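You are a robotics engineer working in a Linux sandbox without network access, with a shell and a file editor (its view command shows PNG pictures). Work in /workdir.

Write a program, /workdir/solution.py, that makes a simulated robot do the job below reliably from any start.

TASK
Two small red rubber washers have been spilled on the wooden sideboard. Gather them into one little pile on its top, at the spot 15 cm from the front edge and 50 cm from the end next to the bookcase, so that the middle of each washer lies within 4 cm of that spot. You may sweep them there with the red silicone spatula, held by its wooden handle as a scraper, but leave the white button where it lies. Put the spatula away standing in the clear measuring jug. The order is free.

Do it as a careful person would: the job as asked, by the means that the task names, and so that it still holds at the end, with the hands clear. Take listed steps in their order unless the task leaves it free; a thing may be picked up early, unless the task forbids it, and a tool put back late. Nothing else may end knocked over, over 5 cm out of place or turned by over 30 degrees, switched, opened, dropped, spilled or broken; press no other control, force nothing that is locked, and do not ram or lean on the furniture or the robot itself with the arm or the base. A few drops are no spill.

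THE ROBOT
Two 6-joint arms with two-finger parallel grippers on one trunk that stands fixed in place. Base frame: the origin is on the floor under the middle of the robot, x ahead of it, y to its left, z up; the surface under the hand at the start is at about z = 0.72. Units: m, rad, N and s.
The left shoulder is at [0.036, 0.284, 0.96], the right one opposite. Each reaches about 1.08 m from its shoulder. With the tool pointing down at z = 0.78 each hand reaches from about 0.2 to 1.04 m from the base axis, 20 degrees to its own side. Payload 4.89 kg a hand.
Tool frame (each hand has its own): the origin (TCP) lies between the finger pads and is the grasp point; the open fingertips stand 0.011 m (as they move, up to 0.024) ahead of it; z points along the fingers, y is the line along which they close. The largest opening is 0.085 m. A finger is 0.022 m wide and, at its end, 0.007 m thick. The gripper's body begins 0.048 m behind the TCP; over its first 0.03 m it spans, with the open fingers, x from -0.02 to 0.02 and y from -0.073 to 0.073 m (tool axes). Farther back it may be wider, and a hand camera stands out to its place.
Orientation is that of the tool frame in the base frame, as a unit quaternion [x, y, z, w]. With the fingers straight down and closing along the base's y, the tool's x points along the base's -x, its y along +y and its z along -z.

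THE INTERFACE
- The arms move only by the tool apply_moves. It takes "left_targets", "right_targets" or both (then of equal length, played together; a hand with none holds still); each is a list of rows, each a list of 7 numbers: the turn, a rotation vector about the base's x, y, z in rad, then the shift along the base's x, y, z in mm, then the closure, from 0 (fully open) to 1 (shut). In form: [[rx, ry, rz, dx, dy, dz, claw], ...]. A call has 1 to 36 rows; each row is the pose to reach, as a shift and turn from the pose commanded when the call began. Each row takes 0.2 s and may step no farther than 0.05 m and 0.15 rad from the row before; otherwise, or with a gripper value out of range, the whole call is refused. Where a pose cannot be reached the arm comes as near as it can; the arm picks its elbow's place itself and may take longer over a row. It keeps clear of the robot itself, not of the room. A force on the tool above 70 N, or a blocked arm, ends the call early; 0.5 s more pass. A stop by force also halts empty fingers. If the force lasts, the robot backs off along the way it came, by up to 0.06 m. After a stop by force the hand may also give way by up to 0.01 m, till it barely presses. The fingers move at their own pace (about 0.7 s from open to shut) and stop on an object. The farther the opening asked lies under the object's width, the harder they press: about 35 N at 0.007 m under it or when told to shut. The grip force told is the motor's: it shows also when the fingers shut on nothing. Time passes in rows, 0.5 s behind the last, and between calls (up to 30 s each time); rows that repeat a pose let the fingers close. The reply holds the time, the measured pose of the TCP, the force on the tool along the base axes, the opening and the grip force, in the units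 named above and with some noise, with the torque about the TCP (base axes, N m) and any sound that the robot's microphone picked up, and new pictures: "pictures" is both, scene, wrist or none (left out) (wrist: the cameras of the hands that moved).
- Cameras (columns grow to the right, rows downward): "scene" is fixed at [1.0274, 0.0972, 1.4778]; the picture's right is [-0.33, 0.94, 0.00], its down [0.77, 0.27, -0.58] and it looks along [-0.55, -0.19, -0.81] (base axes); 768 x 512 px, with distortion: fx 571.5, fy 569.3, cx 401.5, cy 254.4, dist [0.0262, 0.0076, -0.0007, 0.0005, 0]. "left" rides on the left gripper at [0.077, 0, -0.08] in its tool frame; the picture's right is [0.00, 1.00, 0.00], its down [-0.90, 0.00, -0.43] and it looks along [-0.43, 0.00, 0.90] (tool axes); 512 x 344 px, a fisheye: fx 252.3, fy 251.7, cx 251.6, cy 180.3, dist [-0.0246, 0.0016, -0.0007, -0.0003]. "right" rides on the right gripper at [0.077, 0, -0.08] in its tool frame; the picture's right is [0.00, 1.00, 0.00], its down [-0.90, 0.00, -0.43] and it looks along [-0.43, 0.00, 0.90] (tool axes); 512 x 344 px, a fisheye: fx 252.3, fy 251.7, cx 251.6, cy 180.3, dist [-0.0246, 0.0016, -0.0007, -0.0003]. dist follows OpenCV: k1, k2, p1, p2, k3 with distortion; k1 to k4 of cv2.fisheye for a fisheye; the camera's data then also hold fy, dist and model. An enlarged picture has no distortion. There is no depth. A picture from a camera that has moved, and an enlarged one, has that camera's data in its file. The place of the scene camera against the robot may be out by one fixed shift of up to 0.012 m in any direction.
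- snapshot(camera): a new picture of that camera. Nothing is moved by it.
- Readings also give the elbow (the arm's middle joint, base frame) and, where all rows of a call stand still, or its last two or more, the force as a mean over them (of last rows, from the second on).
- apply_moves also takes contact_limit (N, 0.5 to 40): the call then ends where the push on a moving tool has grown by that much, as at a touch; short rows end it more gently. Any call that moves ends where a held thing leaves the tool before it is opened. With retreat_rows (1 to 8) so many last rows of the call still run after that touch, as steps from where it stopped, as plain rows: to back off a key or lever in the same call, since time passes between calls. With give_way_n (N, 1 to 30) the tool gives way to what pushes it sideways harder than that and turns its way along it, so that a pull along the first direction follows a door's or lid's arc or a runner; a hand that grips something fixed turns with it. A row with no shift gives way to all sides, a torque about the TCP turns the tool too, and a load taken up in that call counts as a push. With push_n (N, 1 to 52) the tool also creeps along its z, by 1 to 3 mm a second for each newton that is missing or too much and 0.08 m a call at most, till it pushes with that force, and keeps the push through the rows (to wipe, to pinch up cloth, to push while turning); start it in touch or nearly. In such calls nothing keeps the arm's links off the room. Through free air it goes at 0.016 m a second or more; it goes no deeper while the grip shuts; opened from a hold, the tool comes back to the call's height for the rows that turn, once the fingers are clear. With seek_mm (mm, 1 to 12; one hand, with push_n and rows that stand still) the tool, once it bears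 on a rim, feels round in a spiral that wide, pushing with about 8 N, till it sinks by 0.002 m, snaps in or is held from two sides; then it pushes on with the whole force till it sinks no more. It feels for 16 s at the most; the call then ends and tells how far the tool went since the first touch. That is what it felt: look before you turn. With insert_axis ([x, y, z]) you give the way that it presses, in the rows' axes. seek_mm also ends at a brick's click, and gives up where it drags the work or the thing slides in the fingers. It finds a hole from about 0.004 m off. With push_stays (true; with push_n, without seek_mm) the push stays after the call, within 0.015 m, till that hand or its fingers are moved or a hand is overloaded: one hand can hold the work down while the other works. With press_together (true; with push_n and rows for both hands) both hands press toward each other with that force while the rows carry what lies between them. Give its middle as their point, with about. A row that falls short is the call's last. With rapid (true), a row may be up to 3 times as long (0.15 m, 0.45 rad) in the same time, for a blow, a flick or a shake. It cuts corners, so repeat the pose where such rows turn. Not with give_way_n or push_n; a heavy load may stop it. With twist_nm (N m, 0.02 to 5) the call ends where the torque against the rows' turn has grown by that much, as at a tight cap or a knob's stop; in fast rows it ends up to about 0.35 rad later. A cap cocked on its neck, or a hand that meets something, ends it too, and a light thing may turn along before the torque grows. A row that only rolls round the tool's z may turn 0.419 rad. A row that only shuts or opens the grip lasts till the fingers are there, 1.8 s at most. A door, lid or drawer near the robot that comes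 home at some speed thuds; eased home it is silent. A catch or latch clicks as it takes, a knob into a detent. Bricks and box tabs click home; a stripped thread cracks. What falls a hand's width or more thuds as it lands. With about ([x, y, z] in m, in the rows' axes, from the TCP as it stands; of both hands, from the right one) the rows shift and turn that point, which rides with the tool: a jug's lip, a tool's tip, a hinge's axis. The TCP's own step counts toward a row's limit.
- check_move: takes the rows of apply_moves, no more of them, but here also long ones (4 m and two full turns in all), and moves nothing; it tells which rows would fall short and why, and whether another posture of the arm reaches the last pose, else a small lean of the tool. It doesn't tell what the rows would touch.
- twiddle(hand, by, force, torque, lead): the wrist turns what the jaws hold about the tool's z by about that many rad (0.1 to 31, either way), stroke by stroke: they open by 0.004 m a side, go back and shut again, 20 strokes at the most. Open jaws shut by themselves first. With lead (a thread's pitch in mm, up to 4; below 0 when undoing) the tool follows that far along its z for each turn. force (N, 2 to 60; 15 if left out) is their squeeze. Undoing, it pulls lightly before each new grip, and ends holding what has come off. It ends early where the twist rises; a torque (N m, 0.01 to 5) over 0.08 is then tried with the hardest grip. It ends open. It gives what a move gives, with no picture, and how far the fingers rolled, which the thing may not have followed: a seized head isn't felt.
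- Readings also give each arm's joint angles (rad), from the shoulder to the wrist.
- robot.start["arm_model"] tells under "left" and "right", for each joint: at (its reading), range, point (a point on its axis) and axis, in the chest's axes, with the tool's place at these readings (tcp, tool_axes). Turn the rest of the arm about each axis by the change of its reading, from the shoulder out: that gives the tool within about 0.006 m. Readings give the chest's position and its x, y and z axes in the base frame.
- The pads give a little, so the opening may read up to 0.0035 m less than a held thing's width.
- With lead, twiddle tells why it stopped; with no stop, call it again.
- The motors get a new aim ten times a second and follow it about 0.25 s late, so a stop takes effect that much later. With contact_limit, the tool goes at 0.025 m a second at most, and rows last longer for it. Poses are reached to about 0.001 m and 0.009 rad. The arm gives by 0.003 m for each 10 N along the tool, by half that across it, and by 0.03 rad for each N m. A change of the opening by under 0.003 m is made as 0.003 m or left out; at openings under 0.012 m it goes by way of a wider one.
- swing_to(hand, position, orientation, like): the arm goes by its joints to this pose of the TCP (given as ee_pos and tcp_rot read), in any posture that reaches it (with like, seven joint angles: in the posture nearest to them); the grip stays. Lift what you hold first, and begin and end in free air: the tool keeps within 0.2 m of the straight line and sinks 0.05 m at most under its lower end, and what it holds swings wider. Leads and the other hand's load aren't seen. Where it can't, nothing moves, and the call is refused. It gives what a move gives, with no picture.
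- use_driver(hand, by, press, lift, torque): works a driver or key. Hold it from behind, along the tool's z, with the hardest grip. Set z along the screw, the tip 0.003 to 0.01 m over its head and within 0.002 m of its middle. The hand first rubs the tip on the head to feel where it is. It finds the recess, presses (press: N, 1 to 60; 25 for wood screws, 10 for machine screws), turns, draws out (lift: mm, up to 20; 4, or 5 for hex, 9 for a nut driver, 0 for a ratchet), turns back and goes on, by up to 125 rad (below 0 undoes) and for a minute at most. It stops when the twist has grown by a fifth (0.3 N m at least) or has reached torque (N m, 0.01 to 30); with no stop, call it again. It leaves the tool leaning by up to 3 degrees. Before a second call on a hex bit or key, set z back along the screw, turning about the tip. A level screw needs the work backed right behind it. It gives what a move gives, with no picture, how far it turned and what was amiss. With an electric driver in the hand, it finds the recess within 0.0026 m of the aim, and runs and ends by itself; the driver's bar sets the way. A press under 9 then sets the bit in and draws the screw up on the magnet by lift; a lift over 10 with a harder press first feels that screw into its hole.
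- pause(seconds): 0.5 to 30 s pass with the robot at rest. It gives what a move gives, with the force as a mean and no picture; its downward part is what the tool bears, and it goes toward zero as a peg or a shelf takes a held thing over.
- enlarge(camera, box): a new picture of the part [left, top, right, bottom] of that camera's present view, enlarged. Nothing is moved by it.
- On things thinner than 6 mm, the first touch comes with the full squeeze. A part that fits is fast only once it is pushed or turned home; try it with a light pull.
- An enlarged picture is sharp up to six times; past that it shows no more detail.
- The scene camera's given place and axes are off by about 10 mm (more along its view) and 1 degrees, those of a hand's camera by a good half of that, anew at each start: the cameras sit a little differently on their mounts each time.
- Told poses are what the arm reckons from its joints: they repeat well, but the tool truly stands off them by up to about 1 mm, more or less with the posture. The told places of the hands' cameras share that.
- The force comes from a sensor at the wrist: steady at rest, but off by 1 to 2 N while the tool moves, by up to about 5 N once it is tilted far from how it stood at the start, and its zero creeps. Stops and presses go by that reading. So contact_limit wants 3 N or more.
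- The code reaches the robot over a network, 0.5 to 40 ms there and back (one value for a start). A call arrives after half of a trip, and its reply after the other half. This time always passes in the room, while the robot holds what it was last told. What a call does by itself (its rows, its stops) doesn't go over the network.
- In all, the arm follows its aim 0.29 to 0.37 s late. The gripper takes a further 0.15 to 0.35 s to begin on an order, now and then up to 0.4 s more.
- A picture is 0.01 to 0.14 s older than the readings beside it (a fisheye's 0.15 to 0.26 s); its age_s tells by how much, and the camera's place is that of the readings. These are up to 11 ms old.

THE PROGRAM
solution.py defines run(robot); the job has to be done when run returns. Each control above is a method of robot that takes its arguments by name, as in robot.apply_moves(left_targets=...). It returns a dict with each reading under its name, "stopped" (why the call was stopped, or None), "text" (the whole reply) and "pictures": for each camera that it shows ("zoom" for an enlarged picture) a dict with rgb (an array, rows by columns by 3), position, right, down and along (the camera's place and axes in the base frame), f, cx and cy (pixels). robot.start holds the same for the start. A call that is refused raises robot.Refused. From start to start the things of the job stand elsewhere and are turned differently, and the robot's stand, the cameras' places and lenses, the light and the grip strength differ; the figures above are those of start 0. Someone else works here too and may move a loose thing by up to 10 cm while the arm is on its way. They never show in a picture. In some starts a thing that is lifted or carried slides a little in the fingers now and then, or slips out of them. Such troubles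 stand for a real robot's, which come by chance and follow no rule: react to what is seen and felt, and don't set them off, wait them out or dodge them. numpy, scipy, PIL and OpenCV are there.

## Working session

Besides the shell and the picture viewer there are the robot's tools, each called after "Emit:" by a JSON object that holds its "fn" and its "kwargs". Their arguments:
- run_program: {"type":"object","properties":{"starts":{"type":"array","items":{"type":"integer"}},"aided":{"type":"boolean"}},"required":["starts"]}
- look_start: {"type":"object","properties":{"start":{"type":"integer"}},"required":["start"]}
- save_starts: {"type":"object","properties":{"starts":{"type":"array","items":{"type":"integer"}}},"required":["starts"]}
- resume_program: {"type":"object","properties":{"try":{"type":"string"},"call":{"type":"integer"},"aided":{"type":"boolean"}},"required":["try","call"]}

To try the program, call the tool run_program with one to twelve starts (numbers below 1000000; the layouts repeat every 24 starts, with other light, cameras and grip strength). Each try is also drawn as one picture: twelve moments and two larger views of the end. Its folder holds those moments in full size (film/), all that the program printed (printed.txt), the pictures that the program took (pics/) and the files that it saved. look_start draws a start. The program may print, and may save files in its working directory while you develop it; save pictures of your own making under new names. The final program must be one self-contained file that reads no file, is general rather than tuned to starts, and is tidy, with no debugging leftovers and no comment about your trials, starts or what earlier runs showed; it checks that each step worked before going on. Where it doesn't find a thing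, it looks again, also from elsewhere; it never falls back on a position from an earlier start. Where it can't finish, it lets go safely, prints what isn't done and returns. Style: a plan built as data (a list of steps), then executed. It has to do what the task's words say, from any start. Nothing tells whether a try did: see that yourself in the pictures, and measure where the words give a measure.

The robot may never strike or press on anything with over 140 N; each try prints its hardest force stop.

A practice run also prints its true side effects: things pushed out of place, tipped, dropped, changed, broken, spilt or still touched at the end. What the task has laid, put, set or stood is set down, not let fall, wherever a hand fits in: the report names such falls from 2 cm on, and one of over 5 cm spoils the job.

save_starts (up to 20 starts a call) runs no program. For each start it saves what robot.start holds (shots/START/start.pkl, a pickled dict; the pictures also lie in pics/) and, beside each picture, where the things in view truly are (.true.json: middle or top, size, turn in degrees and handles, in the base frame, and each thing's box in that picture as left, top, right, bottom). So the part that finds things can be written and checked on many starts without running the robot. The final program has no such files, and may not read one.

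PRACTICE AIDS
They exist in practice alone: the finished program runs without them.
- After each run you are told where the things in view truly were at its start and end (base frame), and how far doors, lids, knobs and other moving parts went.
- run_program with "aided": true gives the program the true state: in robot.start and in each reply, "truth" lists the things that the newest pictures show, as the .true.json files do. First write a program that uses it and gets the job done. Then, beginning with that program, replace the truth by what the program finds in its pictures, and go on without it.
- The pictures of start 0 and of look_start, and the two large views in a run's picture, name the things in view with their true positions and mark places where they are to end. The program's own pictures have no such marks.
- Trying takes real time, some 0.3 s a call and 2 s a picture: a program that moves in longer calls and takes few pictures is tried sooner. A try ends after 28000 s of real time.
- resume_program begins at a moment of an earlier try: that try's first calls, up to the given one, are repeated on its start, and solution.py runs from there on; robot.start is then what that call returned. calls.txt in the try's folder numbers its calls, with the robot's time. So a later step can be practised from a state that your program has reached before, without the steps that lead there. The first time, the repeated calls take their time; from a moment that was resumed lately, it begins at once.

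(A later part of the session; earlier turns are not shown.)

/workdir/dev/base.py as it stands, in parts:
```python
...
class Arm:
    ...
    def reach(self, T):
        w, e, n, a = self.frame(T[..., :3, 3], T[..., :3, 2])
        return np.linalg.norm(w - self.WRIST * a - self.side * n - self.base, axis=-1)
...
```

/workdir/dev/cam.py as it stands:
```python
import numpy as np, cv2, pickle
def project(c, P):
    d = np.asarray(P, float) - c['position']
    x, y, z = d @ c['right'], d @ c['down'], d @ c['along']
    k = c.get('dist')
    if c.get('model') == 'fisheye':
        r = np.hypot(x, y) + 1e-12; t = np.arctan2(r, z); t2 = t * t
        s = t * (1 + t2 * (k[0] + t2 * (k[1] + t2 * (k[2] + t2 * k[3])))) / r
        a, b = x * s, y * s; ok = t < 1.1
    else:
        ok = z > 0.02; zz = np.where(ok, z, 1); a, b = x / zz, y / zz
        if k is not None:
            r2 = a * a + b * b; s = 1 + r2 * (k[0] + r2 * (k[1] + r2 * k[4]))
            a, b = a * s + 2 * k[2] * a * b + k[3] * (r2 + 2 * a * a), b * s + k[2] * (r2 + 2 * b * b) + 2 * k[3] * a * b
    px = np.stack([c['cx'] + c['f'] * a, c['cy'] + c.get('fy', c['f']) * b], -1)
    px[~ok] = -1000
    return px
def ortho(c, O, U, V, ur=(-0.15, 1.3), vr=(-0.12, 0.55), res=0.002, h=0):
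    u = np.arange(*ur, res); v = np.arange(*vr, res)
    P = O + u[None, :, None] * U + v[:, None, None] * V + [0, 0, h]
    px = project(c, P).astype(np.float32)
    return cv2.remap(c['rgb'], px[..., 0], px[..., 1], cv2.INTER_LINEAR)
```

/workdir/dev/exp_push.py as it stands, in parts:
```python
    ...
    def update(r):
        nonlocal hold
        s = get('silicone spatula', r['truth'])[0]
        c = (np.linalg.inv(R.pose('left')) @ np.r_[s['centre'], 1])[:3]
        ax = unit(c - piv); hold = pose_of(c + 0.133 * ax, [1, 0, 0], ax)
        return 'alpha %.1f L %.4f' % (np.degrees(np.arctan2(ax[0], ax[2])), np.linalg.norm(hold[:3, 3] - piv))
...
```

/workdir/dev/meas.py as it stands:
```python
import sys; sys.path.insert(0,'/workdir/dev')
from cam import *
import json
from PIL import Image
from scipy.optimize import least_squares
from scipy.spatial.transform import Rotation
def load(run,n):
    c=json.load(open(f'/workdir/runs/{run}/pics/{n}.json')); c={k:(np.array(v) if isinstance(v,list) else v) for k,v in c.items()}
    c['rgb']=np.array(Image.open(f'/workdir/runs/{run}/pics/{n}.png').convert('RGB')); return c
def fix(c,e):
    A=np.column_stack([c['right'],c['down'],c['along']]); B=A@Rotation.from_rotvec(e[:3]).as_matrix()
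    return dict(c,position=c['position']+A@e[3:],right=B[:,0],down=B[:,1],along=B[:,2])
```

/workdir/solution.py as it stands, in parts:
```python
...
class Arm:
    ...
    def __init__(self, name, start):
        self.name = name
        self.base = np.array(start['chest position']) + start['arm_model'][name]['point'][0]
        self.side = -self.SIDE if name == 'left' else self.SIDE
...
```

View /tmp/a.png

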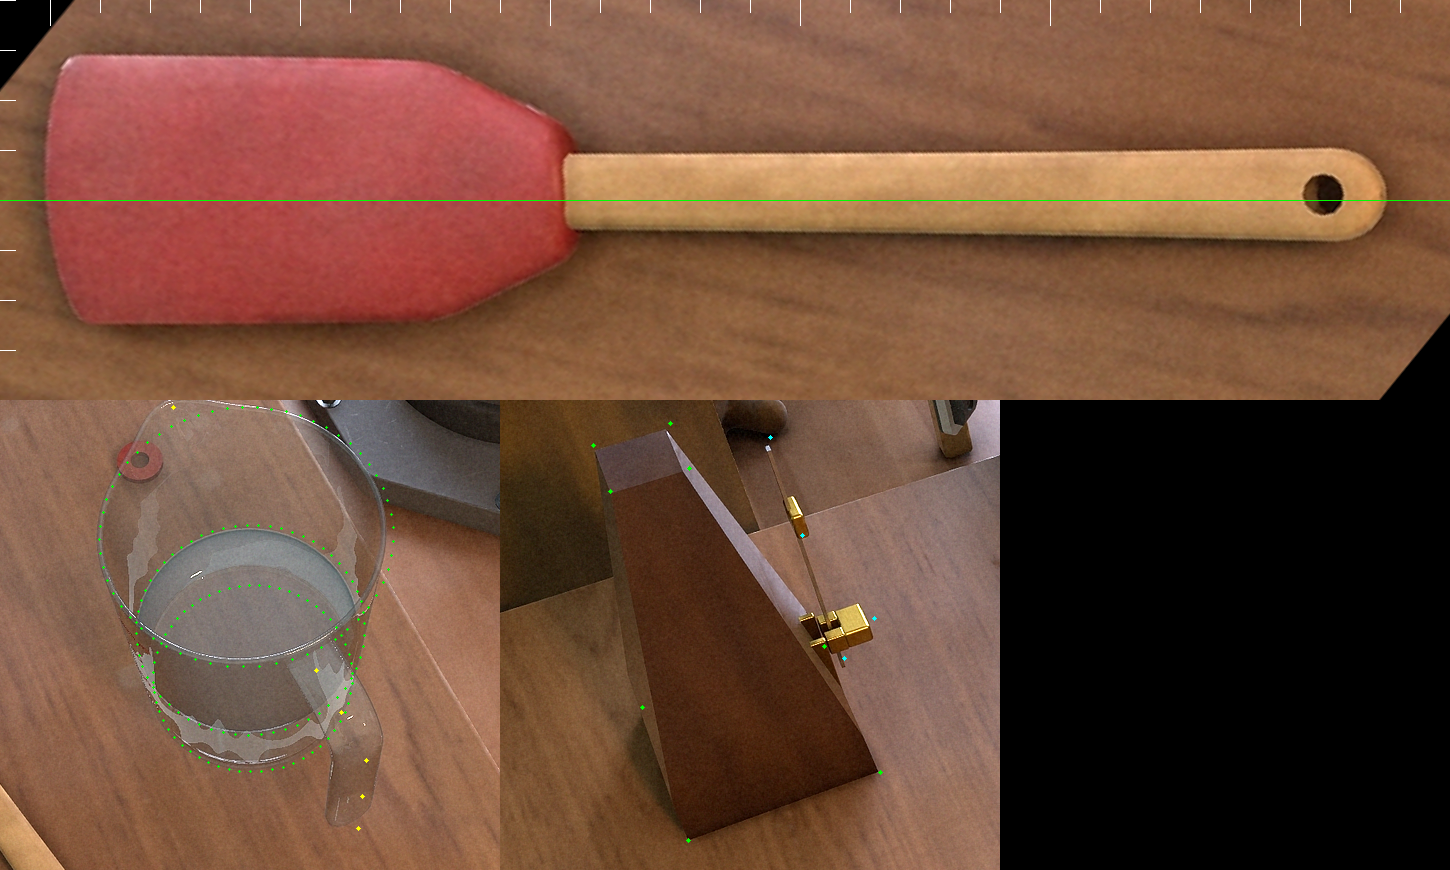

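```bash
cd /workdir
mkdir -p src; cat > src/p1_geometry.py <<'E'
"""Sweep two washers into a pile on the sideboard and stand the spatula in the measuring jug.

The hand cameras survey the top and are calibrated on what lies there. The spatula is laid with
its handle over the front edge, taken by the left hand, and used in short guarded pushes with a
look after each. Then it is leaned into the jug. Units are m, rad and N. Places on the sideboard
are (u, v, h): from the end by the bookcase, from the front edge, and above the top.
"""
import itertools
from collections import namedtuple

import cv2
import numpy as np
from scipy import ndimage
from scipy.optimize import least_squares
from scipy.spatial.transform import Rotation

UP = np.array([0.0, 0.0, 1.0])
HANDS = ('left', 'right')

# The task and the room.
TOP_Z = 0.72
SPOT = (0.50, 0.15)
SPOT_RADIUS = 0.04
BOOKCASE_FRONT = 0.14

# Shapes of the things. The spatula's frame has its origin at the middle of the blade's tip,
# x out of the blade's face and z from the handle toward the tip.
WASHER_RADIUS, WASHER_HEIGHT = 0.012, 0.004
SPATULA_LENGTH, SPATULA_THICKNESS = 0.266, 0.013
BLADE_LENGTH, BLADE_HALF_WIDTH, HANDLE_HALF_WIDTH = 0.104, 0.027, 0.0085
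JUG_HEIGHT, JUG_RIM_RADIUS, JUG_FOOT_RADIUS, JUG_FLOOR = 0.145, 0.0585, 0.045, 0.004
METRONOME_HEIGHT, METRONOME_HALF_FOOT, METRONOME_HALF_TOP = 0.21, 0.0565, 0.018


class Setback(Exception):
    """A step did not work; the plan is taken up again from what is seen."""


# ---------------------------------------------------------------------------- geometry

def unit(vector):
    vector = np.asarray(vector, float)
    return vector / np.linalg.norm(vector, axis=-1, keepdims=True)


def heading(angle):
    """The level unit vector(s) at this angle from the base's x."""
    angle = np.asarray(angle, float)
    return np.stack([np.cos(angle), np.sin(angle), np.zeros_like(angle)], -1)


def azimuth(vector):
    return np.arctan2(vector[..., 1], vector[..., 0])


def level(vector):
    return np.asarray(vector, float) * [1, 1, 0]


def gap(a, b):
    """Distance between places as seen from above."""
    return np.linalg.norm(level(np.subtract(a, b)), axis=-1)


def pose_of(origin, x, z):
    """4x4 pose(s) with this origin and z, whose x is as near to the given one as it can be."""
    origin, x, z = np.broadcast_arrays(origin, x, unit(z))
    y = unit(np.cross(z, x))
    pose = np.zeros(z.shape[:-1] + (4, 4))
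    pose[..., :3, :] = np.stack([np.cross(y, z), y, z, origin], -1)
    pose[..., 3, 3] = 1
    return pose


def shifted(pose, shift):
    return pose_of(pose[..., :3, 3] + shift, pose[..., :3, 0], pose[..., :3, 2])


def carry(pose, points):
    """Points given in the pose's frame, in the frame that the pose is given in."""
    return points @ np.swapaxes(pose[..., :3, :3], -1, -2) + pose[..., None, :3, 3]


def turn_between(a, b):
    trace = np.sum(a[..., :3, :3] * b[..., :3, :3], axis=(-1, -2))
    return np.arccos(np.clip((trace - 1) / 2, -1, 1))


def effort(a, b):
    """How far apart two poses are, with a radian counted as 0.12 m."""
    return np.linalg.norm(a[..., :3, 3] - b[..., :3, 3], axis=-1) + 0.12 * turn_between(a, b)


def grid(*axes):
    """All combinations of the axes' values, one flat array for each axis."""
    return [values.ravel() for values in np.meshgrid(*axes, indexing='ij')]


def box_distance(points, low, high):
    """Distance from an axis-parallel box; below zero inside it."""
    out = np.maximum(np.subtract(low, points), np.subtract(points, high))
    return np.linalg.norm(np.maximum(out, 0), axis=-1) + np.minimum(out.max(-1), 0)


class Sideboard:
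    """The top's frame: its front corner by the bookcase, and its depth."""

    def __init__(self, corner, backward, depth):
        self.corner, self.depth = np.asarray(corner, float), depth
        self.axes = np.array([np.cross(UP, backward), backward, UP])
        self.along, self.backward = self.axes[:2]

    def at(self, u, v, h=0.0):
        return self.corner + np.stack(np.broadcast_arrays(u, v, h), -1) @ self.axes

    def local(self, points):
        return (np.asarray(points) - self.corner) @ self.axes.T

    def inset(self, points):
        """How far inside the top's edges the points lie."""
        u, v, _ = np.moveaxis(self.local(points), -1, 0)
        return np.minimum(u, np.minimum(v, self.depth - v))


# ---------------------------------------------------------------------------- the robot's body

def gripper_balls(opening):
    """Balls (x, y, z, radius) in the tool frame that fill the gripper, its camera and the wrist."""
    half = opening / 2
    finger = [(half + 0.004, 0.012, 0.012), (half + 0.005, -0.006, 0.012),
              (half + 0.014, -0.026, 0.017), (0.6 * half + 0.034, -0.046, 0.018),
              (0.25 * half + 0.040, -0.068, 0.020)]
    balls = [(0, side * y, z, radius) for y, z, radius in finger for side in (-1, 1)]
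    balls += [(0, 0, -0.075, 0.032), (0, 0, -0.110, 0.040), (0, 0, -0.155, 0.042),
              (0, 0, -0.200, 0.044), (0, 0, -0.245, 0.050), (0, 0, -0.270, 0.046),
              (0.052, 0, -0.110, 0.016), (0.084, 0, -0.094, 0.026)]
    return np.array(balls)


def spatula_balls():
    """Balls (x, y, z, radius) in the spatula's frame that fill it."""
    blade = [(0, y, -s, 0.007) for s in (0.009, 0.032, 0.055, 0.078) for y in (-0.021, 0, 0.021)]
    handle = [(0, 0, -s, 0.009) for s in np.linspace(0.1, SPATULA_LENGTH - 0.009, 9)]
    return np.array(blade + handle)


def placed(pose, balls):
    """Balls given in the pose's frame, in the frame that the pose is given in."""
    centres = carry(pose, balls[:, :3])
    return np.concatenate([centres, np.broadcast_to(balls[:, 3:], centres.shape[:-1] + (1,))], -1)


class Arm:
    """One arm's geometry, in the posture with the elbow up and the wrist behind the tool."""

    UPPER, FORE, OFFSET, WRIST, HAND = 0.425, 0.392, 0.134, 0.100, 0.242
    REACH, ROLL = (0.16, 0.808), 2.99
    BEAM = ((-0.10, -0.56, 0.745), (0.165, 0.56, 0.80))

    def __init__(self, name, start):
        self.base = np.add(start['chest position'], start['arm_model'][name]['point'][0])
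        self.offset = -self.OFFSET if name == 'left' else self.OFFSET

    def _axes(self, position, z):
        """The wrist's crossing point, the shoulder's axis and the middle wrist joint's axis."""
        cross = position - self.HAND * z
        radius = np.maximum(gap(cross, self.base), self.OFFSET)
        outward = heading(azimuth(cross - self.base) - np.arcsin(self.offset / radius))
        shoulder_axis = np.cross(UP, outward)
        return cross, shoulder_axis, unit(np.cross(z, shoulder_axis))

    def roll(self, pose):
        """The last joint's angle: zero with the camera toward the wrist."""
        z, x = pose[..., :3, 2], -pose[..., :3, 0]
        axis = self._axes(pose[..., :3, 3], z)[2]
        return np.arctan2(np.sum(np.cross(axis, x) * z, -1), np.sum(axis * x, -1))

    def _chain(self, pose):
        cross, shoulder_axis, axis = self._axes(pose[..., :3, 3], pose[..., :3, 2])
        middle = cross - self.WRIST * axis
        return middle, middle - self.offset * shoulder_axis, shoulder_axis

    def reaches(self, pose):
        _, wrist, shoulder_axis = self._chain(pose)
        span = np.linalg.norm(wrist - self.base, axis=-1)
        ahead = np.sum(np.cross(wrist - self.base, shoulder_axis) * UP, -1)
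        sideways = np.abs(np.sum(pose[..., :3, 2] * shoulder_axis, -1))
        return ((span > self.REACH[0]) & (span < self.REACH[1]) & (ahead > 0.1)
                & (np.abs(self.roll(pose)) < self.ROLL) & (sideways < 0.9))

    def balls(self, pose, opening):
        """Balls that fill the gripper and, after those, the arm from the wrist to the shoulder."""
        middle, wrist, shoulder_axis = self._chain(pose)
        span = np.linalg.norm(wrist - self.base, axis=-1, keepdims=True)
        toward = (wrist - self.base) / span
        along = np.minimum((self.UPPER ** 2 - self.FORE ** 2 + span ** 2) / (2 * span), self.UPPER)
        rise = np.sqrt(np.maximum(self.UPPER ** 2 - along ** 2, 0))
        elbow = self.base + along * toward + rise * np.cross(toward, shoulder_axis)
        aside = self.offset * shoulder_axis
        links = [(middle, 0.062), ((middle + wrist) / 2, 0.045), (wrist, 0.060)]
        links += [(wrist + part * (elbow - wrist), 0.05) for part in np.linspace(0.17, 0.83, 5)]
        links += [(elbow, 0.075)]
        links += [(elbow + aside + part * (self.base - elbow), 0.07) for part in np.linspace(0, 1, 6)]
        arm = np.stack([np.concatenate([centre, np.full_like(span, radius)], -1)
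                        for centre, radius in links], -2)
        return np.concatenate([placed(pose, gripper_balls(opening)), arm], -2)

    def between(self, start, end, parts):
        """Poses on the straight way from start to end, with the last joint kept in its range."""
        parts = np.asarray(parts, float)[:, None]
        position = start[:3, 3] + parts * (end[:3, 3] - start[:3, 3])
        z = unit(start[:3, 2] + parts * (end[:3, 2] - start[:3, 2]))
        roll = self.roll(start) + parts * (self.roll(end) - self.roll(start))
        axis = self._axes(position, z)[2]
        return pose_of(position, -axis * np.cos(roll) - np.cross(z, axis) * np.sin(roll), z)

    def steps(self, start, end, shift, turn):
        """How many equal steps of at most this shift and turn the straight way takes."""
        way = self.between(start, end, np.linspace(0, 1, 13))
        turning = 12 * turn_between(way[1:], way[:-1]).max()
        length = np.linalg.norm(end[:3, 3] - start[:3, 3])
        return int(np.ceil(max(length / shift, turning / turn, 1)))

    def parked(self):
        """High up in front of the shoulder, where the camera overlooks the room."""
        return pose_of(self.base + [0.35, self.offset, 0.42], [-1, 0, 0], -UP)


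E
python3 - <<'E'
import sys; sys.path.insert(0,'/workdir/dev')
from meas import *
exec(open('/workdir/src/p1_geometry.py').read())
def tp(d,h):
    T=np.eye(4); T[:3,:3]=Rotation.from_quat(d[h+'_tcp_rot']).as_matrix(); T[:3,3]=d[h+'_ee_pos']; return T
def line(im,c,a,b,col):
    p=project(c,np.linspace(a,b,30))
    for q in p:
        if q[0]>-500: cv2.circle(im,tuple(np.round(q).astype(int)),1,col,-1)
def draw(c,d,sb,balls=True):
    im=np.clip(c['rgb']*1.5,0,255).astype(np.uint8).copy()
    if balls:
      for h in HANDS:
        A=Arm(h,d); B=A.balls(tp(d,h),0.085); print(h,np.round(B[-7,:3],3),d[h+'_elbow'],A.roll(tp(d,h)).round(3),d[h+'_joint angles'][6],A.reaches(tp(d,h)))
        for b,p in zip(B,project(c,B[:,:3])):
            z=(b[:3]-c['position'])@c['along']
            if z>0.1: cv2.circle(im,tuple(np.round(p).astype(int)),int(c['f']*b[3]/z),(255,255,0),1)
    (x0,y0,z0),(x1,y1,z1)=Arm.BEAM
    for z in(z0,z1): line(im,c,[x1,y0,z],[x1,y1,z],(0,255,0)); line(im,c,[x0,y0,z],[x1,y0,z],(0,255,0)); line(im,c,[x0,y1,z],[x1,y1,z],(0,255,0))
    line(im,c,[x0,y0,z1],[x0,y1,z1],(0,255,0))
    line(im,c,sb.at(-0.02,0.14,-0.7),sb.at(-0.02,0.14,0.6),(255,0,255)); line(im,c,sb.at(-0.02,0.45,-0.1),sb.at(-0.02,0.45,0.6),(255,0,255))
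    return im
sb=Sideboard([0.2476,-0.3896,0.72],unit([1,-1,0]),0.445)
d=pickle.load(open('/workdir/shots/0/start.pkl','rb')); a=draw(fix(d['pictures']['scene'],np.load('/tmp/e0.npy')),d,sb)
d2=pickle.load(open('/workdir/shots/3/start.pkl','rb')); b=draw(d2['pictures']['scene'],d2,sb)
s=pickle.load(open('/workdir/runs/005_start0/survey.pkl','rb'))['shots']
c=[draw(list(s[i][1].values())[0],d,sb,False) for i in(1,7,8)]
Image.fromarray(np.vstack([np.hstack([a,b])[:400],np.hstack(c)])).save('/tmp/a.png')
E
```

```text
left [0.196 0.396 1.362] [0.1951, 0.389, 1.3617] -0.174 0.175 True
right [ 0.007 -0.414  1.382] [0.007, -0.408, 1.382] -0.102 -0.101 True
left [0.158 0.387 1.372] [0.156, 0.3798, 1.3721] -0.323 0.323 True
right [ 0.142 -0.432  1.377] [0.1431, -0.425, 1.377] -0.149 -0.148 True
```

View /tmp/a.png

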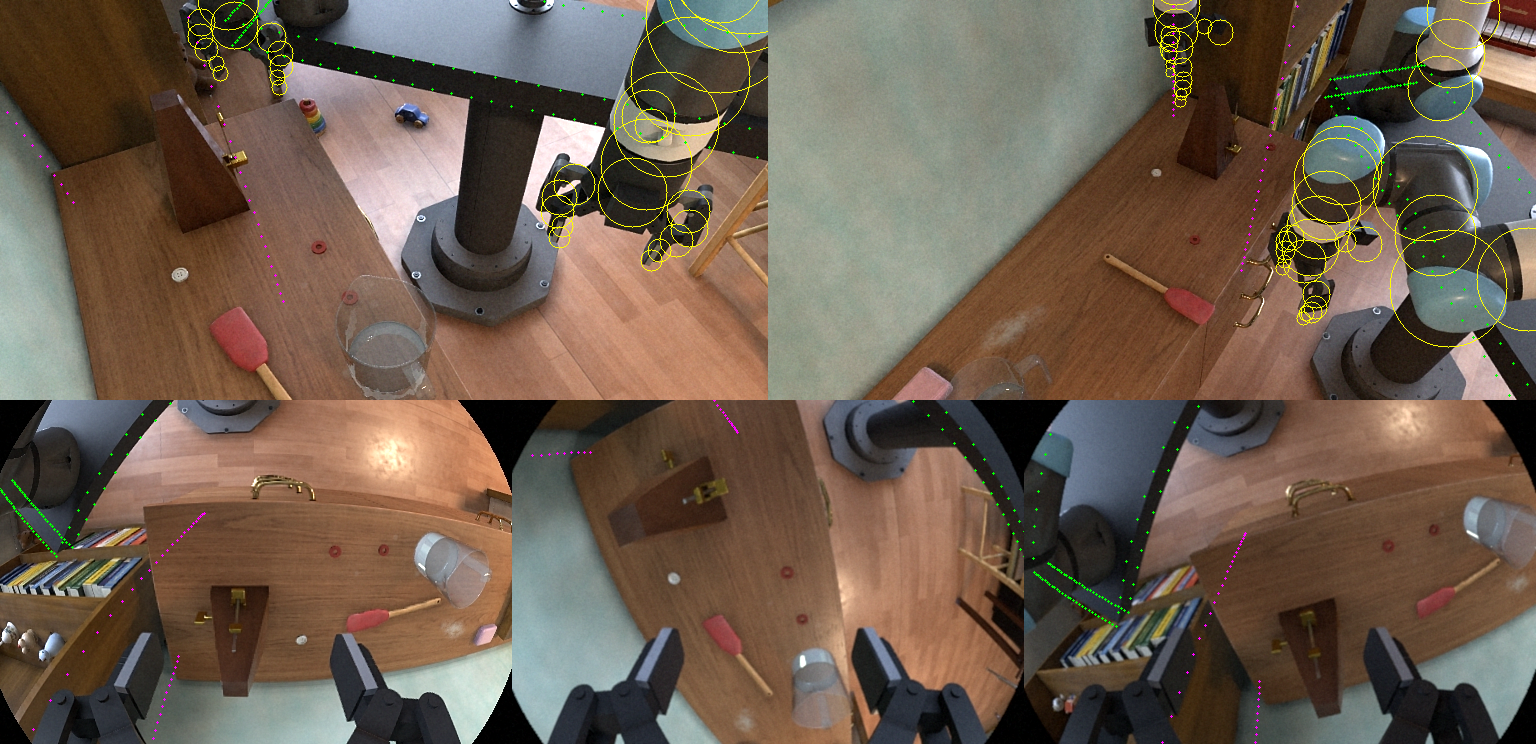

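```bash
cd /workdir; python3 - <<'E'
import sys; sys.path.insert(0,'/workdir/dev')
from meas import *
O=np.array([0.2476,-0.3896,0.72]);U=np.array([1,1,0])/2**.5;V=np.array([1,-1,0])/2**.5
s=pickle.load(open('/workdir/runs/005_start0/survey.pkl','rb'))['shots']
z4=fix(load('004_start0','004_zoom'),np.load('/tmp/e0.npy'))
d2=pickle.load(open('/workdir/shots/3/start.pkl','rb'))['pictures']['scene']
obs=[(z4,(398,132)),(z4,(368,25)),(s[1][1]['right'],(143,167)),(s[1][1]['right'],(30,290)),(d2,(1270-768,110)),(d2,(1290-768,10))]
def f(x): return np.concatenate([project(c,np.array([O+x[0]*U+x[1]*V+[0,0,x[2+i]]]))[0]-p for i,(c,p) in enumerate(obs)])
r=least_squares(f,np.r_[-0.05,0.15,np.zeros(len(obs))]); print(r.x.round(3),r.fun.round(1))
E
cat > src/p2_vision.py <<'E'
# ---------------------------------------------------------------------------- pictures

# Weights on the logarithms of red, green and blue; none but LIGHT depends on the brightness.
RED = np.array([1.0, -2.0, 1.0])
GREY = np.array([-1.0, 0.0, 1.0])
GREEN = np.array([-1.0, 1.0, 0.0])
LIGHT = np.full(3, 1 / 3)
WHITE = 0.5 * GREY + 0.5 * LIGHT


def mean_seen(values, axis=None, least=1):
    """The mean of the values that were seen, with at least so many counted."""
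    return np.nansum(values, axis) / np.maximum(np.isfinite(values).sum(axis), least)


def smooth(image, kernel):
    """The image averaged under a kernel; NaN where less than half of that was seen."""
    kernel = (kernel / kernel.sum()).astype(np.float32)
    seen = cv2.filter2D(np.isfinite(image).astype(np.float32), -1, kernel)
    total = cv2.filter2D(np.nan_to_num(image).astype(np.float32), -1, kernel)
    return np.where(seen > 0.5, total / np.maximum(seen, 0.5), np.nan)


def ring(inner, outer, cell):
    """A kernel that covers the cells between two radii."""
    span = np.arange(-int(outer / cell), int(outer / cell) + 1) * cell
    radius = np.hypot(span[:, None], span)
    return ((radius >= inner) & (radius <= outer)).astype(np.float32)


def peaks(image, floor, apart, most):
    """Indices of the highest local maxima above the floor."""
    image = np.nan_to_num(image, nan=-np.inf)
    found = np.argwhere((image == ndimage.maximum_filter(image, apart)) & (image > floor))
    return [tuple(index) for index in sorted(found, key=lambda i: -image[tuple(i)])[:most]]


def climb(score, start, steps, halvings):
    """Pattern search for the parameters with the highest score; gives them and that score."""
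    moves = np.array(sorted(itertools.product((-1, 0, 1), repeat=len(steps)), key=np.count_nonzero))
    best = np.asarray(start, float)
    for halving in range(halvings + 1):
        for _ in range(8):
            trials = best + moves * np.multiply(steps, 0.5 ** halving)
            scores = score(trials)
            best = trials[np.argmax(scores)]
            if np.argmax(scores) == 0:
                break
    return best, scores.max()


class View:
    """One picture in logarithmic colour, with the robot's own body blanked out."""

    def __init__(self, camera, picture, errors, body):
        self.camera, self.picture, self.errors = camera, picture, errors
        self.fisheye = picture.get('model') == 'fisheye'
        rgb = cv2.GaussianBlur(picture['rgb'].astype(np.float32), (0, 0), 0.6)
        self.colour = np.log(rgb + 5)
        self.colour[self._blanked(body)] = np.nan

    def _blanked(self, body):
        mask = np.zeros(self.colour.shape[:2], np.uint8)
        sight = body[:, :3] - self.position
        distance = np.linalg.norm(sight, axis=1)
        ahead = (sight @ self.picture['along'] > 0.01) & (distance > body[:, 3] + 0.02)
        circle = heading(np.linspace(0, 2 * np.pi, 14, endpoint=False))
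        for ball, direction in zip(body[ahead], unit(sight[ahead])):
            rim = carry(pose_of(ball[:3], self.picture['right'], direction), 1.2 * ball[3] * circle)
            pixels = self.project(rim)
            pixels = pixels[np.isfinite(pixels[:, 0])].astype(np.int32)
            if len(pixels) > 2:
                cv2.fillConvexPoly(mask, cv2.convexHull(pixels), 1)
        if self.fisheye:
            rows, columns = np.indices(mask.shape)
            off_centre = np.hypot(columns - self.picture['cx'], rows - self.picture['cy'])
            mask[off_centre > 0.99 * self.picture['f']] = 1
        return mask > 0

    def frame(self, error=None):
        """The camera's place and axes, corrected by its mounting error (a turn and a shift)."""
        error = self.errors[self.camera] if error is None else error
        axes = np.column_stack([self.picture[name] for name in ('right', 'down', 'along')])
        return (self.picture['position'] + axes @ error[3:],
                axes @ Rotation.from_rotvec(error[:3]).as_matrix())

    @property
    def position(self):
        return self.frame()[0]

    def project(self, points, error=None):
        position, axes = self.frame(error)
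        x, y, z = np.moveaxis((points - position) @ axes, -1, 0)
        k = self.picture['dist']
        if self.fisheye:
            radius = np.hypot(x, y) + 1e-12
            angle = np.arctan2(radius, z)
            scale = np.where(angle < 1.5, angle * np.polyval([*k[::-1], 1], angle ** 2) / radius, np.nan)
            a, b = x * scale, y * scale
        else:
            z = np.where(z > 0.4 * np.hypot(x, y), z, np.nan)
            x, y = x / z, y / z
            square = x * x + y * y
            scale = np.polyval([k[4], k[1], k[0], 1], square)
            a = x * scale + 2 * k[2] * x * y + k[3] * (square + 2 * x * x)
            b = y * scale + 2 * k[3] * x * y + k[2] * (square + 2 * y * y)
        return np.stack([self.picture['cx'] + self.picture['f'] * a,
                         self.picture['cy'] + self.picture['fy'] * b], -1)

    def colour_at(self, pixels):
        """The colour at these pixels; NaN where it is blanked or outside the picture."""
        flat = np.nan_to_num(pixels, nan=-9).astype(np.float32).reshape(-1, pixels.shape[-2], 2)
        colour = cv2.remap(self.colour, flat, None, cv2.INTER_LINEAR, borderValue=(np.nan,) * 3)
        return colour.reshape(pixels.shape[:-1] + (3,))

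    def sample(self, points):
        return self.colour_at(self.project(points))

    def grain(self, point):
        """About how much of the top one pixel covers at this point."""
        sight = self.position - point
        return np.linalg.norm(sight) ** 1.5 / np.sqrt(max(sight[2], 0.02)) / self.picture['f']

    def contrast(self, outline, weights, width):
        """Inside minus outside at each point of closed outline(s), within so many pixels of it."""
        pixels = self.project(outline)
        tangent = np.roll(pixels, -1, -2) - np.roll(pixels, 1, -2)
        normal = tangent[..., ::-1] * [1, -1] / (np.linalg.norm(tangent, axis=-1, keepdims=True) + 1e-9)
        middle = mean_seen(pixels, -2)[..., None, :]
        normal *= np.sign(np.nansum(normal * (pixels - middle), (-1, -2), keepdims=True))
        steps = [self.colour_at(pixels - offset * normal) - self.colour_at(pixels + offset * normal)
                 for offset in width * np.array([1 / 3, 2 / 3, 1])]
        return np.sum(np.mean(steps, 0) * weights, -1)


def top_cells(board, cell, height=0.0, border=0.0):
    """A grid of points over the part of the top that the arms can reach."""
    return board.at(np.arange(-border, 1.25, cell)[:, None],
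                    np.arange(-border, board.depth + border, cell), height)


def against_wood(view, cells):
    """The colour of the cells, with that of the bare top as zero."""
    colour = view.sample(cells)
    seen = colour[np.isfinite(colour[..., 0])]
    brown = seen[seen @ GREEN < -0.2]
    return colour - (np.median(brown, 0) if len(brown) else np.nan)


# ---------------------------------------------------------------------------- finding the sideboard

def rough_sideboard(views):
    """The top's bearing and back edge, from where brown wood meets the pale wall."""
    angles, distances = np.radians(np.arange(-80, 81.0)), np.arange(0.5, 1.4, 0.008)
    across, votes = np.arange(-1.3, 1.3, 0.02), np.zeros((len(angles), len(distances)))
    for row, backward in zip(votes, heading(angles)):
        cells = Sideboard([0, 0, TOP_Z], backward, 0).at(across, distances[:, None])
        for view in views:
            green = view.sample(cells) @ GREEN
            meets = (green[:-4] < -0.22) & (green[4:] > -0.1)
            row[2:-2] += meets.sum(1)
    votes = ndimage.uniform_filter(votes, 3)
    best = np.unravel_index(np.argmax(votes), votes.shape)
    if votes[best] < 15:
        raise Setback('the sideboard was not found')
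    backward, depth = heading(angles[best[0]]), 0.45
    return Sideboard(TOP_Z * UP + (distances[best[1]] - depth) * backward, backward, depth)


def edge_strength(views, lines, normal, width):
    """For each line of points, how clearly the colour steps across it in all the views."""
    total = 0
    for view in views:
        step = view.sample(lines + width * normal) - view.sample(lines - width * normal)
        near = np.array([view.grain(point) < 0.004 for point in lines[len(lines) // 2]])
        step = np.clip(step, -0.25, 0.25) * near[:, None]
        total = total + np.sqrt(np.linalg.norm(np.nansum(step, -2), axis=-1) / step.shape[-2])
    return total


def find_end(views, board):
    """The board with its corner moved to the end on the robot's right, by the bookcase."""
    offsets = np.arange(-0.7, 0.5, 0.001)
    lines = board.at(offsets[:, None], np.linspace(0.03, board.depth - 0.03, 50))
    strength = 0
    for view in views:
        step = view.sample(lines + 0.004 * board.along) - view.sample(lines - 0.004 * board.along)
        size = np.minimum(np.linalg.norm(step, axis=-1), 0.35)
        strength = strength + np.nan_to_num(ndimage.uniform_filter1d(np.nan_to_num(size), 3, 1))
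    best = offsets[np.argmax(np.sqrt(strength).mean(1))]
    return Sideboard(board.at(best, 0), board.backward, board.depth)


def fit_edges(views, board):
    """The board turned to its back edge, and moved to its front edge and its end."""
    u = np.linspace(0.05, 1.0, 120)

    def back(trials):
        lines = board.at(u, board.depth + trials[:, :1] + trials[:, 1:] * (u - 0.5))
        return sum(edge_strength(views, lines, board.backward, width) for width in (0.002, 0.006))

    starts = np.column_stack(grid(np.arange(-0.04, 0.04, 0.004), np.arange(-0.06, 0.06, 0.01)))
    (offset, slope), _ = climb(back, starts[np.argmax(back(starts))], (0.002, 0.005), 3)
    backward = unit(board.backward - slope * board.along)
    rear = Sideboard(board.at(0, board.depth + offset - 0.5 * slope), backward, 0)
    depths = np.arange(0.36, 0.54, 0.0005)
    depth = depths[np.argmax(edge_strength(views, rear.at(u, -depths[:, None]), backward, 0.002))]
    ends = np.arange(-0.03, 0.03, 0.0005)
    lines = rear.at(ends[:, None], -np.linspace(0.02, depth - 0.02, 60))
    end = ends[np.argmax(edge_strength(views, lines, rear.along, 0.002))]
    return Sideboard(rear.at(end, -depth), backward, depth)


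# ---------------------------------------------------------------------------- finding the things

def find_discs(view, board, weights, border=0.0):
    """Washer-sized round things that stand out from the top in this colour, clearest first."""
    cell = 0.002
    cells = top_cells(board, cell, WASHER_HEIGHT / 2, border + 0.02)
    image = view.sample(cells) @ weights
    response = smooth(image, ring(0.005, 0.011, cell)) - smooth(image, ring(0.014, 0.019, cell))
    circle = heading(np.linspace(0, 2 * np.pi, 24, endpoint=False))
    found = []
    for index in peaks(response, 0.15, 9, 12):
        def score(shifts, centre=cells[index]):
            middles = centre + np.pad(shifts, ((0, 0), (0, 1)))
            rims = middles[:, None] + WASHER_RADIUS * circle
            return mean_seen(np.clip(view.contrast(rims, weights, 2.0), 0, 0.8), -1, 20)

        place = cells[index] + np.append(climb(score, (0, 0), (0.001, 0.001), 3)[0], 0)
        inner, outer = (view.sample(place + radius * circle) @ weights for radius in (0.0085, 0.017))
        if (np.isfinite(inner).all() and np.isfinite(outer).mean() > 0.7
                and board.inset(place) > -border and view.grain(place) < 0.005):
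            clearness = np.percentile(inner, 15) - np.nanpercentile(outer, 75)
            if clearness > 0.15:
                found.append((clearness, place))
    return [place for _, place in sorted(found, key=lambda item: -item[0])]


def find_blade(view, board, border=0.0):
    """The middle of the blade where it lies on the top, or None."""
    cell = 0.002
    cells = top_cells(board, cell, SPATULA_THICKNESS / 2, border + 0.03)
    red = against_wood(view, cells) @ RED
    solid = cv2.morphologyEx((red > 0.35).astype(np.uint8), cv2.MORPH_OPEN,
                             ring(0, 0.016, cell).astype(np.uint8))
    labels, count = ndimage.label(solid)
    blobs = [labels == label for label in range(1, count + 1)]
    blobs = [blob for blob in blobs
             if 0.002 < blob.sum() * cell ** 2 < 0.009 and np.median(red[blob]) > 0.55]
    return cells[max(blobs, key=lambda blob: red[blob].mean())].mean(0) if blobs else None


def spatula_outline():
    """The outline in the spatula's frame, and for each of its points whether it is the blade's."""
    corners = np.array([(0, 0), (0.014, 0.0013), (0.0245, 0.0045), (0.027, 0.009), (0.027, 0.077),
                        (0.013, 0.102), (0.0075, 0.105), (0.009, 0.258), (0.005, 0.265), (0, 0.266)])
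    run = np.append(0, np.cumsum(np.linalg.norm(np.diff(corners, axis=0), axis=1)))
    stations = np.arange(0.002, run[-1], 0.004)
    y, s = (np.interp(stations, run, column) for column in corners.T)
    y, s = np.append(y, -y[::-1]), np.append(s, s[::-1])
    return np.column_stack([0 * y, y, -s]), s < BLADE_LENGTH


def spatula_match(views, poses, width, handle=True):
    """How well the spatula's outline at these poses fits the pictures, from 0 to 1."""
    outline, blade = spatula_outline()
    weights = np.where(blade[:, None], RED / 0.7, (LIGHT - 0.3 * RED) / 0.4)
    used = blade | handle
    fits = np.stack([np.clip(view.contrast(carry(poses, outline), weights, width), -0.2, 1)[..., used]
                     for view in views])
    return mean_seen(fits, (0, -1), 0.7 * used.sum())


def lying(middle, angle):
    """Pose(s) of the spatula flat on the top with its blade's middle here, pointing this way."""
    tip = level(middle + 0.049 * heading(angle)) + (TOP_Z + SPATULA_THICKNESS / 2) * UP
    return pose_of(tip, UP, heading(angle))


def find_spatula(views, board):
    """The spatula's pose where it lies on the top, or None."""
    found = []
    for middle in [find_blade(view, board) for view in views]:
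        if middle is None or any(gap(middle, seen) < 0.01 for _, _, seen in found):
            continue
        angles = np.radians(np.arange(0, 360, 2.0))
        best = np.append(middle[:2], angles[np.argmax(spatula_match(views, lying(middle, angles), 6))])
        for width, step in ((5, 0.004), (2, 0.001)):
            best, match = climb(lambda trials: spatula_match(views, lying(trials, trials[:, 2]), width),
                                best, (step, step, 8 * step), 2)
        found.append((match, lying(best, best[2]), middle))
    match, pose, _ = max(found, key=lambda item: item[0], default=(0, None, None))
    return pose if match > 0.35 else None


def find_hold(view, tool):
    """The held spatula's pose in the tool frame, from the blade's outline, or None."""
    def poses(trials):
        angle, length, aside = trials.T
        axis = np.column_stack([np.sin(angle), aside / length, np.cos(angle)])
        return pose_of(PAD_MIDDLE + length[:, None] * axis, [1, 0, 0], axis)

    def score(trials, width):
        return spatula_match([view], tool @ poses(trials), width, handle=False)

    starts = np.column_stack(grid(np.radians(np.arange(0, 50, 1.5)), np.arange(0.17, 0.27, 0.01),
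                                  (-0.01, -0.005, 0, 0.005, 0.01)))
    best = starts[np.argmax(score(starts, 6))]
    best, match = climb(lambda trials: score(trials, 2), best, (0.01, 0.004, 0.002), 4)
    return poses(best[None])[0] if match > 0.4 else None


def silhouette(view, corners):
    """Points all round the outline that a convex body with these corners shows to the camera."""
    facing = pose_of(view.position, view.picture['right'], corners.mean(0) - view.position)
    seen = carry(np.linalg.inv(facing), corners)
    hull = cv2.convexHull((seen[:, :2] / seen[:, 2:]).astype(np.float32), returnPoints=False).ravel()
    loop = corners[np.append(hull, hull[0])]
    run = np.append(0, np.cumsum(np.linalg.norm(np.diff(loop, axis=0), axis=1)))
    stations = np.linspace(0, run[-1], 90, endpoint=False)
    return np.column_stack([np.interp(stations, run, column) for column in loop.T])


Solid = namedtuple('Solid', 'corners weights core')
Solid.__doc__ = """A convex thing: its corners round its foot's middle, the colour in which it stands
out (scaled to about 1), and (height, radius) of some discs that lie inside it."""


def jug_solid():
    circle = heading(np.linspace(0, 2 * np.pi, 36, endpoint=False))
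    corners = np.vstack([JUG_FOOT_RADIUS * circle, JUG_RIM_RADIUS * circle + JUG_HEIGHT * UP])
    return Solid(corners, GREY / 0.25, ((0.02, 0.04), (0.05, 0.04), (0.10, 0.04)))


def metronome_solid(board):
    square = np.array([(1, 1, 0), (1, -1, 0), (-1, -1, 0), (-1, 1, 0)]) @ board.axes
    corners = np.vstack([METRONOME_HALF_FOOT * square, METRONOME_HALF_TOP * square + METRONOME_HEIGHT * UP])
    return Solid(corners, -LIGHT / 0.5, ((0.01, 0.045), (0.07, 0.035), (0.14, 0.02)))


def fit_solid(views, solid, foot, stages=((7, 0.008), (3, 0.002))):
    """The foot's place near this one where the outline fits best, and how well, from 0 to 1."""
    match = 0
    for width, step in stages:
        outlines = [silhouette(view, foot + solid.corners) for view in views]

        def score(shifts):
            shifts = np.pad(shifts, ((0, 0), (0, 1)))[:, None]
            fits = [np.clip(view.contrast(outline + shifts, solid.weights, width), -0.3, 1)
                    for view, outline in zip(views, outlines)]
            return mean_seen(np.stack(fits), (0, -1), 70)

        shift, match = climb(score, (0, 0), (step, step), 2)
        foot = foot + np.append(shift, 0)
    return foot, match


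def find_solid(views, board, solid):
    """The best place for the thing anywhere on the top, and how well its outline fits there."""
    cell = 0.006
    layers = [smooth(np.clip(against_wood(view, top_cells(board, cell, height)) @ solid.weights, -1, 2),
                     ring(0, radius, cell)) for view in views for height, radius in solid.core]
    cells = top_cells(board, cell)
    filled = mean_seen(np.sqrt(np.maximum(layers, 0)), 0, len(solid.core))
    filled[board.inset(cells) < 0.035] = 0
    fits = [fit_solid(views, solid, cells[index]) for index in peaks(filled, 0.3, 11, 6)]
    return max(fits, key=lambda fit: fit[1], default=(None, 0))


def jug_handle_line(foot, angle):
    """Points down the middle of the jug's handle when it points this way."""
    radius = np.array([0.072, 0.085, 0.097, 0.100, 0.100, 0.100, 0.100])
    height = np.array([0.125, 0.125, 0.118, 0.100, 0.080, 0.062, 0.045])
    return foot + radius[:, None] * heading(angle)[..., None, :] + height[:, None] * UP


def find_jug_handle(views, foot):
    """The way that the jug's handle points, or None where the pictures don't tell."""
    angles = np.radians(np.arange(0, 360, 3.0))
    lines, body, standing_out = jug_handle_line(foot, angles), jug_solid().corners + foot, []
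    for view in views:
        rim = view.project(silhouette(view, body))
        rim = cv2.convexHull(np.nan_to_num(rim).astype(np.float32))
        pixels = view.project(lines)
        free = [[cv2.pointPolygonTest(rim, tuple(p), True) < -2 for p in line] for line in pixels.tolist()]
        grey = np.where(free, view.colour_at(pixels) @ GREY, np.nan)
        beside = np.fmax(np.roll(grey, 4, 0), np.roll(grey, -4, 0))
        standing_out.append(np.clip(grey - beside, -0.05, 0.15))
    score = ndimage.uniform_filter1d(mean_seen(np.stack(standing_out), (0, -1), 10), 3, mode='wrap')
    best = np.argmax(score)
    others = score[np.cos(angles - angles[best]) < 0.9]
    return angles[best] if score[best] > max(0.02, 2 * others.max()) else None


def find_clutter(views, board):
    """Points of the top where no picture shows bare wood."""
    cell = 0.01
    cells = top_cells(board, cell)
    bare = np.zeros(cells.shape[:2], bool)
    for view in views:
        colour = against_wood(view, cells)
        bare |= ((np.abs(colour @ RED) < 0.18) & (np.abs(colour @ GREY) < 0.18)
                 & (np.abs(colour @ LIGHT) < 0.45))
    return cells[~bare & (board.inset(cells) > cell)]


def cluster(sightings, radius):
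    """Groups of (view, place) sightings that lie together, the largest group first."""
    groups = []
    for view, place in sorted(sightings, key=lambda item: item[0].grain(item[1])):
        for group in groups:
            if gap(group[0][1], place) < radius and all(view is not other for other, _ in group):
                group.append((view, place))
                break
        else:
            groups.append([(view, place)])
    return sorted(groups, key=len, reverse=True)


def calibrate(views, board, errors):
    """Work out the cameras' mounting errors from the washers, the button and the blade."""
    def marks(view):
        blade = find_blade(view, board, 0.02)
        return {'washer': find_discs(view, board, RED, 0.02), 'button': find_discs(view, board, WHITE),
                'blade': [] if blade is None else [blade]}

    seen = {view: marks(view) for view in views}
    near = [view for view in views if view.camera != 'scene']
    tracks = []
    for kind in ('washer', 'button', 'blade'):
        groups = cluster([(view, place) for view in near for place in seen[view][kind]], 0.03)
        tracks += [(kind, group) for group in groups if len(group) > 2]
    if not tracks:
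        raise Setback('too little was seen to calibrate the cameras')
    for view in set(views) - set(near):
        pairs = [(group, place, place - group[0][1]) for kind, group in tracks for place in seen[view][kind]
                 if gap(place, group[0][1]) < 0.08]
        agreeing = [[pair for pair in pairs if gap(pair[2], shift) < 0.022] for _, _, shift in pairs]
        for group, place, _ in max(agreeing, key=len, default=[]):
            group.append((view, place))
    sightings = [(index, view, view.project(place), 1.5 if kind == 'blade' else 0.4)
                 for index, (kind, group) in enumerate(tracks) for view, place in group]
    heights = [group[0][1][2] for _, group in tracks]
    spread = np.concatenate([np.repeat((0.015, 0.012) if camera == 'scene' else (0.008, 0.005), 3)
                             for camera in errors])

    def residuals(values):
        trial = dict(zip(errors, values[:len(spread)].reshape(-1, 6)))
        places = np.column_stack([values[len(spread):].reshape(-1, 2), heights])
        misses = [(view.project(places[index], trial[view.camera]) - pixel) / noise
                  for index, view, pixel, noise in sightings]
        return np.concatenate(misses + [values[:len(spread)] / spread])

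    values = np.concatenate(list(errors.values()) + [group[0][1][:2] for _, group in tracks])
    for loss in ('soft_l1', 'cauchy'):
        values = least_squares(residuals, values, loss=loss, f_scale=2.0, x_scale=0.01).x
    errors.update(zip(list(errors), values[:len(spread)].reshape(-1, 6)))


E
sed -i 's/^METRONOME_HEIGHT, METRONOME_HALF_FOOT.*/&\n\n# The middle of the finger pads in the tool frame, with the fingers nearly shut.\nPAD_MIDDLE = np.array([0.0, 0.0, 0.005])/' src/p1_geometry.py
cat > dev/t_rough.py <<'E'
import pickle,json,time
exec(open('/workdir/src/p1_geometry.py').read()); exec(open('/workdir/src/p2_vision.py').read())
def tp(d,h):
    T=np.eye(4); T[:3,:3]=Rotation.from_quat(d[h+'_tcp_rot']).as_matrix(); T[:3,3]=d[h+'_ee_pos']; return T
def truth(s):
    T={}
    for c in ['scene','left','right']:
        for t in json.load(open(f'/workdir/shots/{s%24}/pics/000_{c}.true.json'))['things']: T[(t['name'],tuple(t.get('centre',t.get('top'))))]=t
    return list(T.values())
def true_board(s):
    m=[t for t in truth(s) if t['name']=='metronome'][0]; a=np.radians(m['yaw']); U=-heading(a); V=np.array([U[1],-U[0],0])
    return Sideboard(np.array(m['centre'][:2]+[0.72])-0.18*U-0.219*V,V,0.445)
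if __name__=='__main__':
  for s in range(24):
    d=pickle.load(open(f'/workdir/shots/{s}/start.pkl','rb')); t=time.time()
    errors={c:np.zeros(6) for c in('left','right','scene')}
    body=np.vstack([Arm(h,d).balls(tp(d,h),0.085) for h in HANDS])
    views=[View(c,p,errors,body) for c,p in d['pictures'].items()]
    b=rough_sideboard(views); T=true_board(s); e=find_end(views,b)
    print(s,'ang %.1f'%np.degrees(azimuth(b.backward)-azimuth(T.backward)),'back %.3f'%(T.local(b.at(0.5,b.depth))[1]-0.445),'end %.3f'%T.local(e.at(0,0.22))[0],'%.1fs'%(time.time()-t))
E
python3 dev/t_rough.py
```

```text
[-0.095  0.171 -0.078  0.015 -0.138  0.312 -0.011  0.274] [ 3.7 -1.4 -4.3  1.6 -2.4 -2.5  3.1  2.1  2.5  0.5  3.5  0.7]
0 ang 2.0 back -0.006 end -0.039 0.5s
1 ang 1.0 back -0.004 end 0.231 0.5s
2 ang -1.0 back -0.003 end 0.014 0.5s
3 ang 0.0 back 0.004 end 0.224 0.6s
4 ang 0.0 back 0.020 end 0.002 0.5s
5 ang 1.0 back -0.005 end 0.614 0.5s
6 ang 0.0 back 0.004 end -0.009 0.5s
7 ang 0.0 back -0.004 end 0.004 0.6s
8 ang -1.0 back -0.011 end 0.241 0.5s
9 ang 0.0 back 0.004 end 0.032 0.5s
10 ang 1.0 back -0.005 end 0.193 0.5s
11 ang 0.0 back -0.012 end 0.029 0.6s
12 ang -1.0 back -0.011 end -0.009 0.5s
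13 ang 0.0 back 0.012 end -0.004 0.5s
14 ang 0.0 back 0.004 end 0.021 0.6s
15 ang 1.0 back -0.005 end 0.610 0.5s
16 ang 1.0 back -0.013 end 0.577 0.5s
17 ang 0.0 back -0.004 end -0.003 0.5s
18 ang 0.0 back -0.004 end 0.007 0.5s
19 ang 1.0 back 0.003 end 0.241 0.5s
20 ang -1.0 back 0.005 end 0.245 0.6s
21 ang -0.0 back -0.012 end 0.033 0.5s
22 ang 1.0 back 0.004 end -0.066 0.5s
23 ang 0.0 back 0.004 end 0.000 0.5s
```

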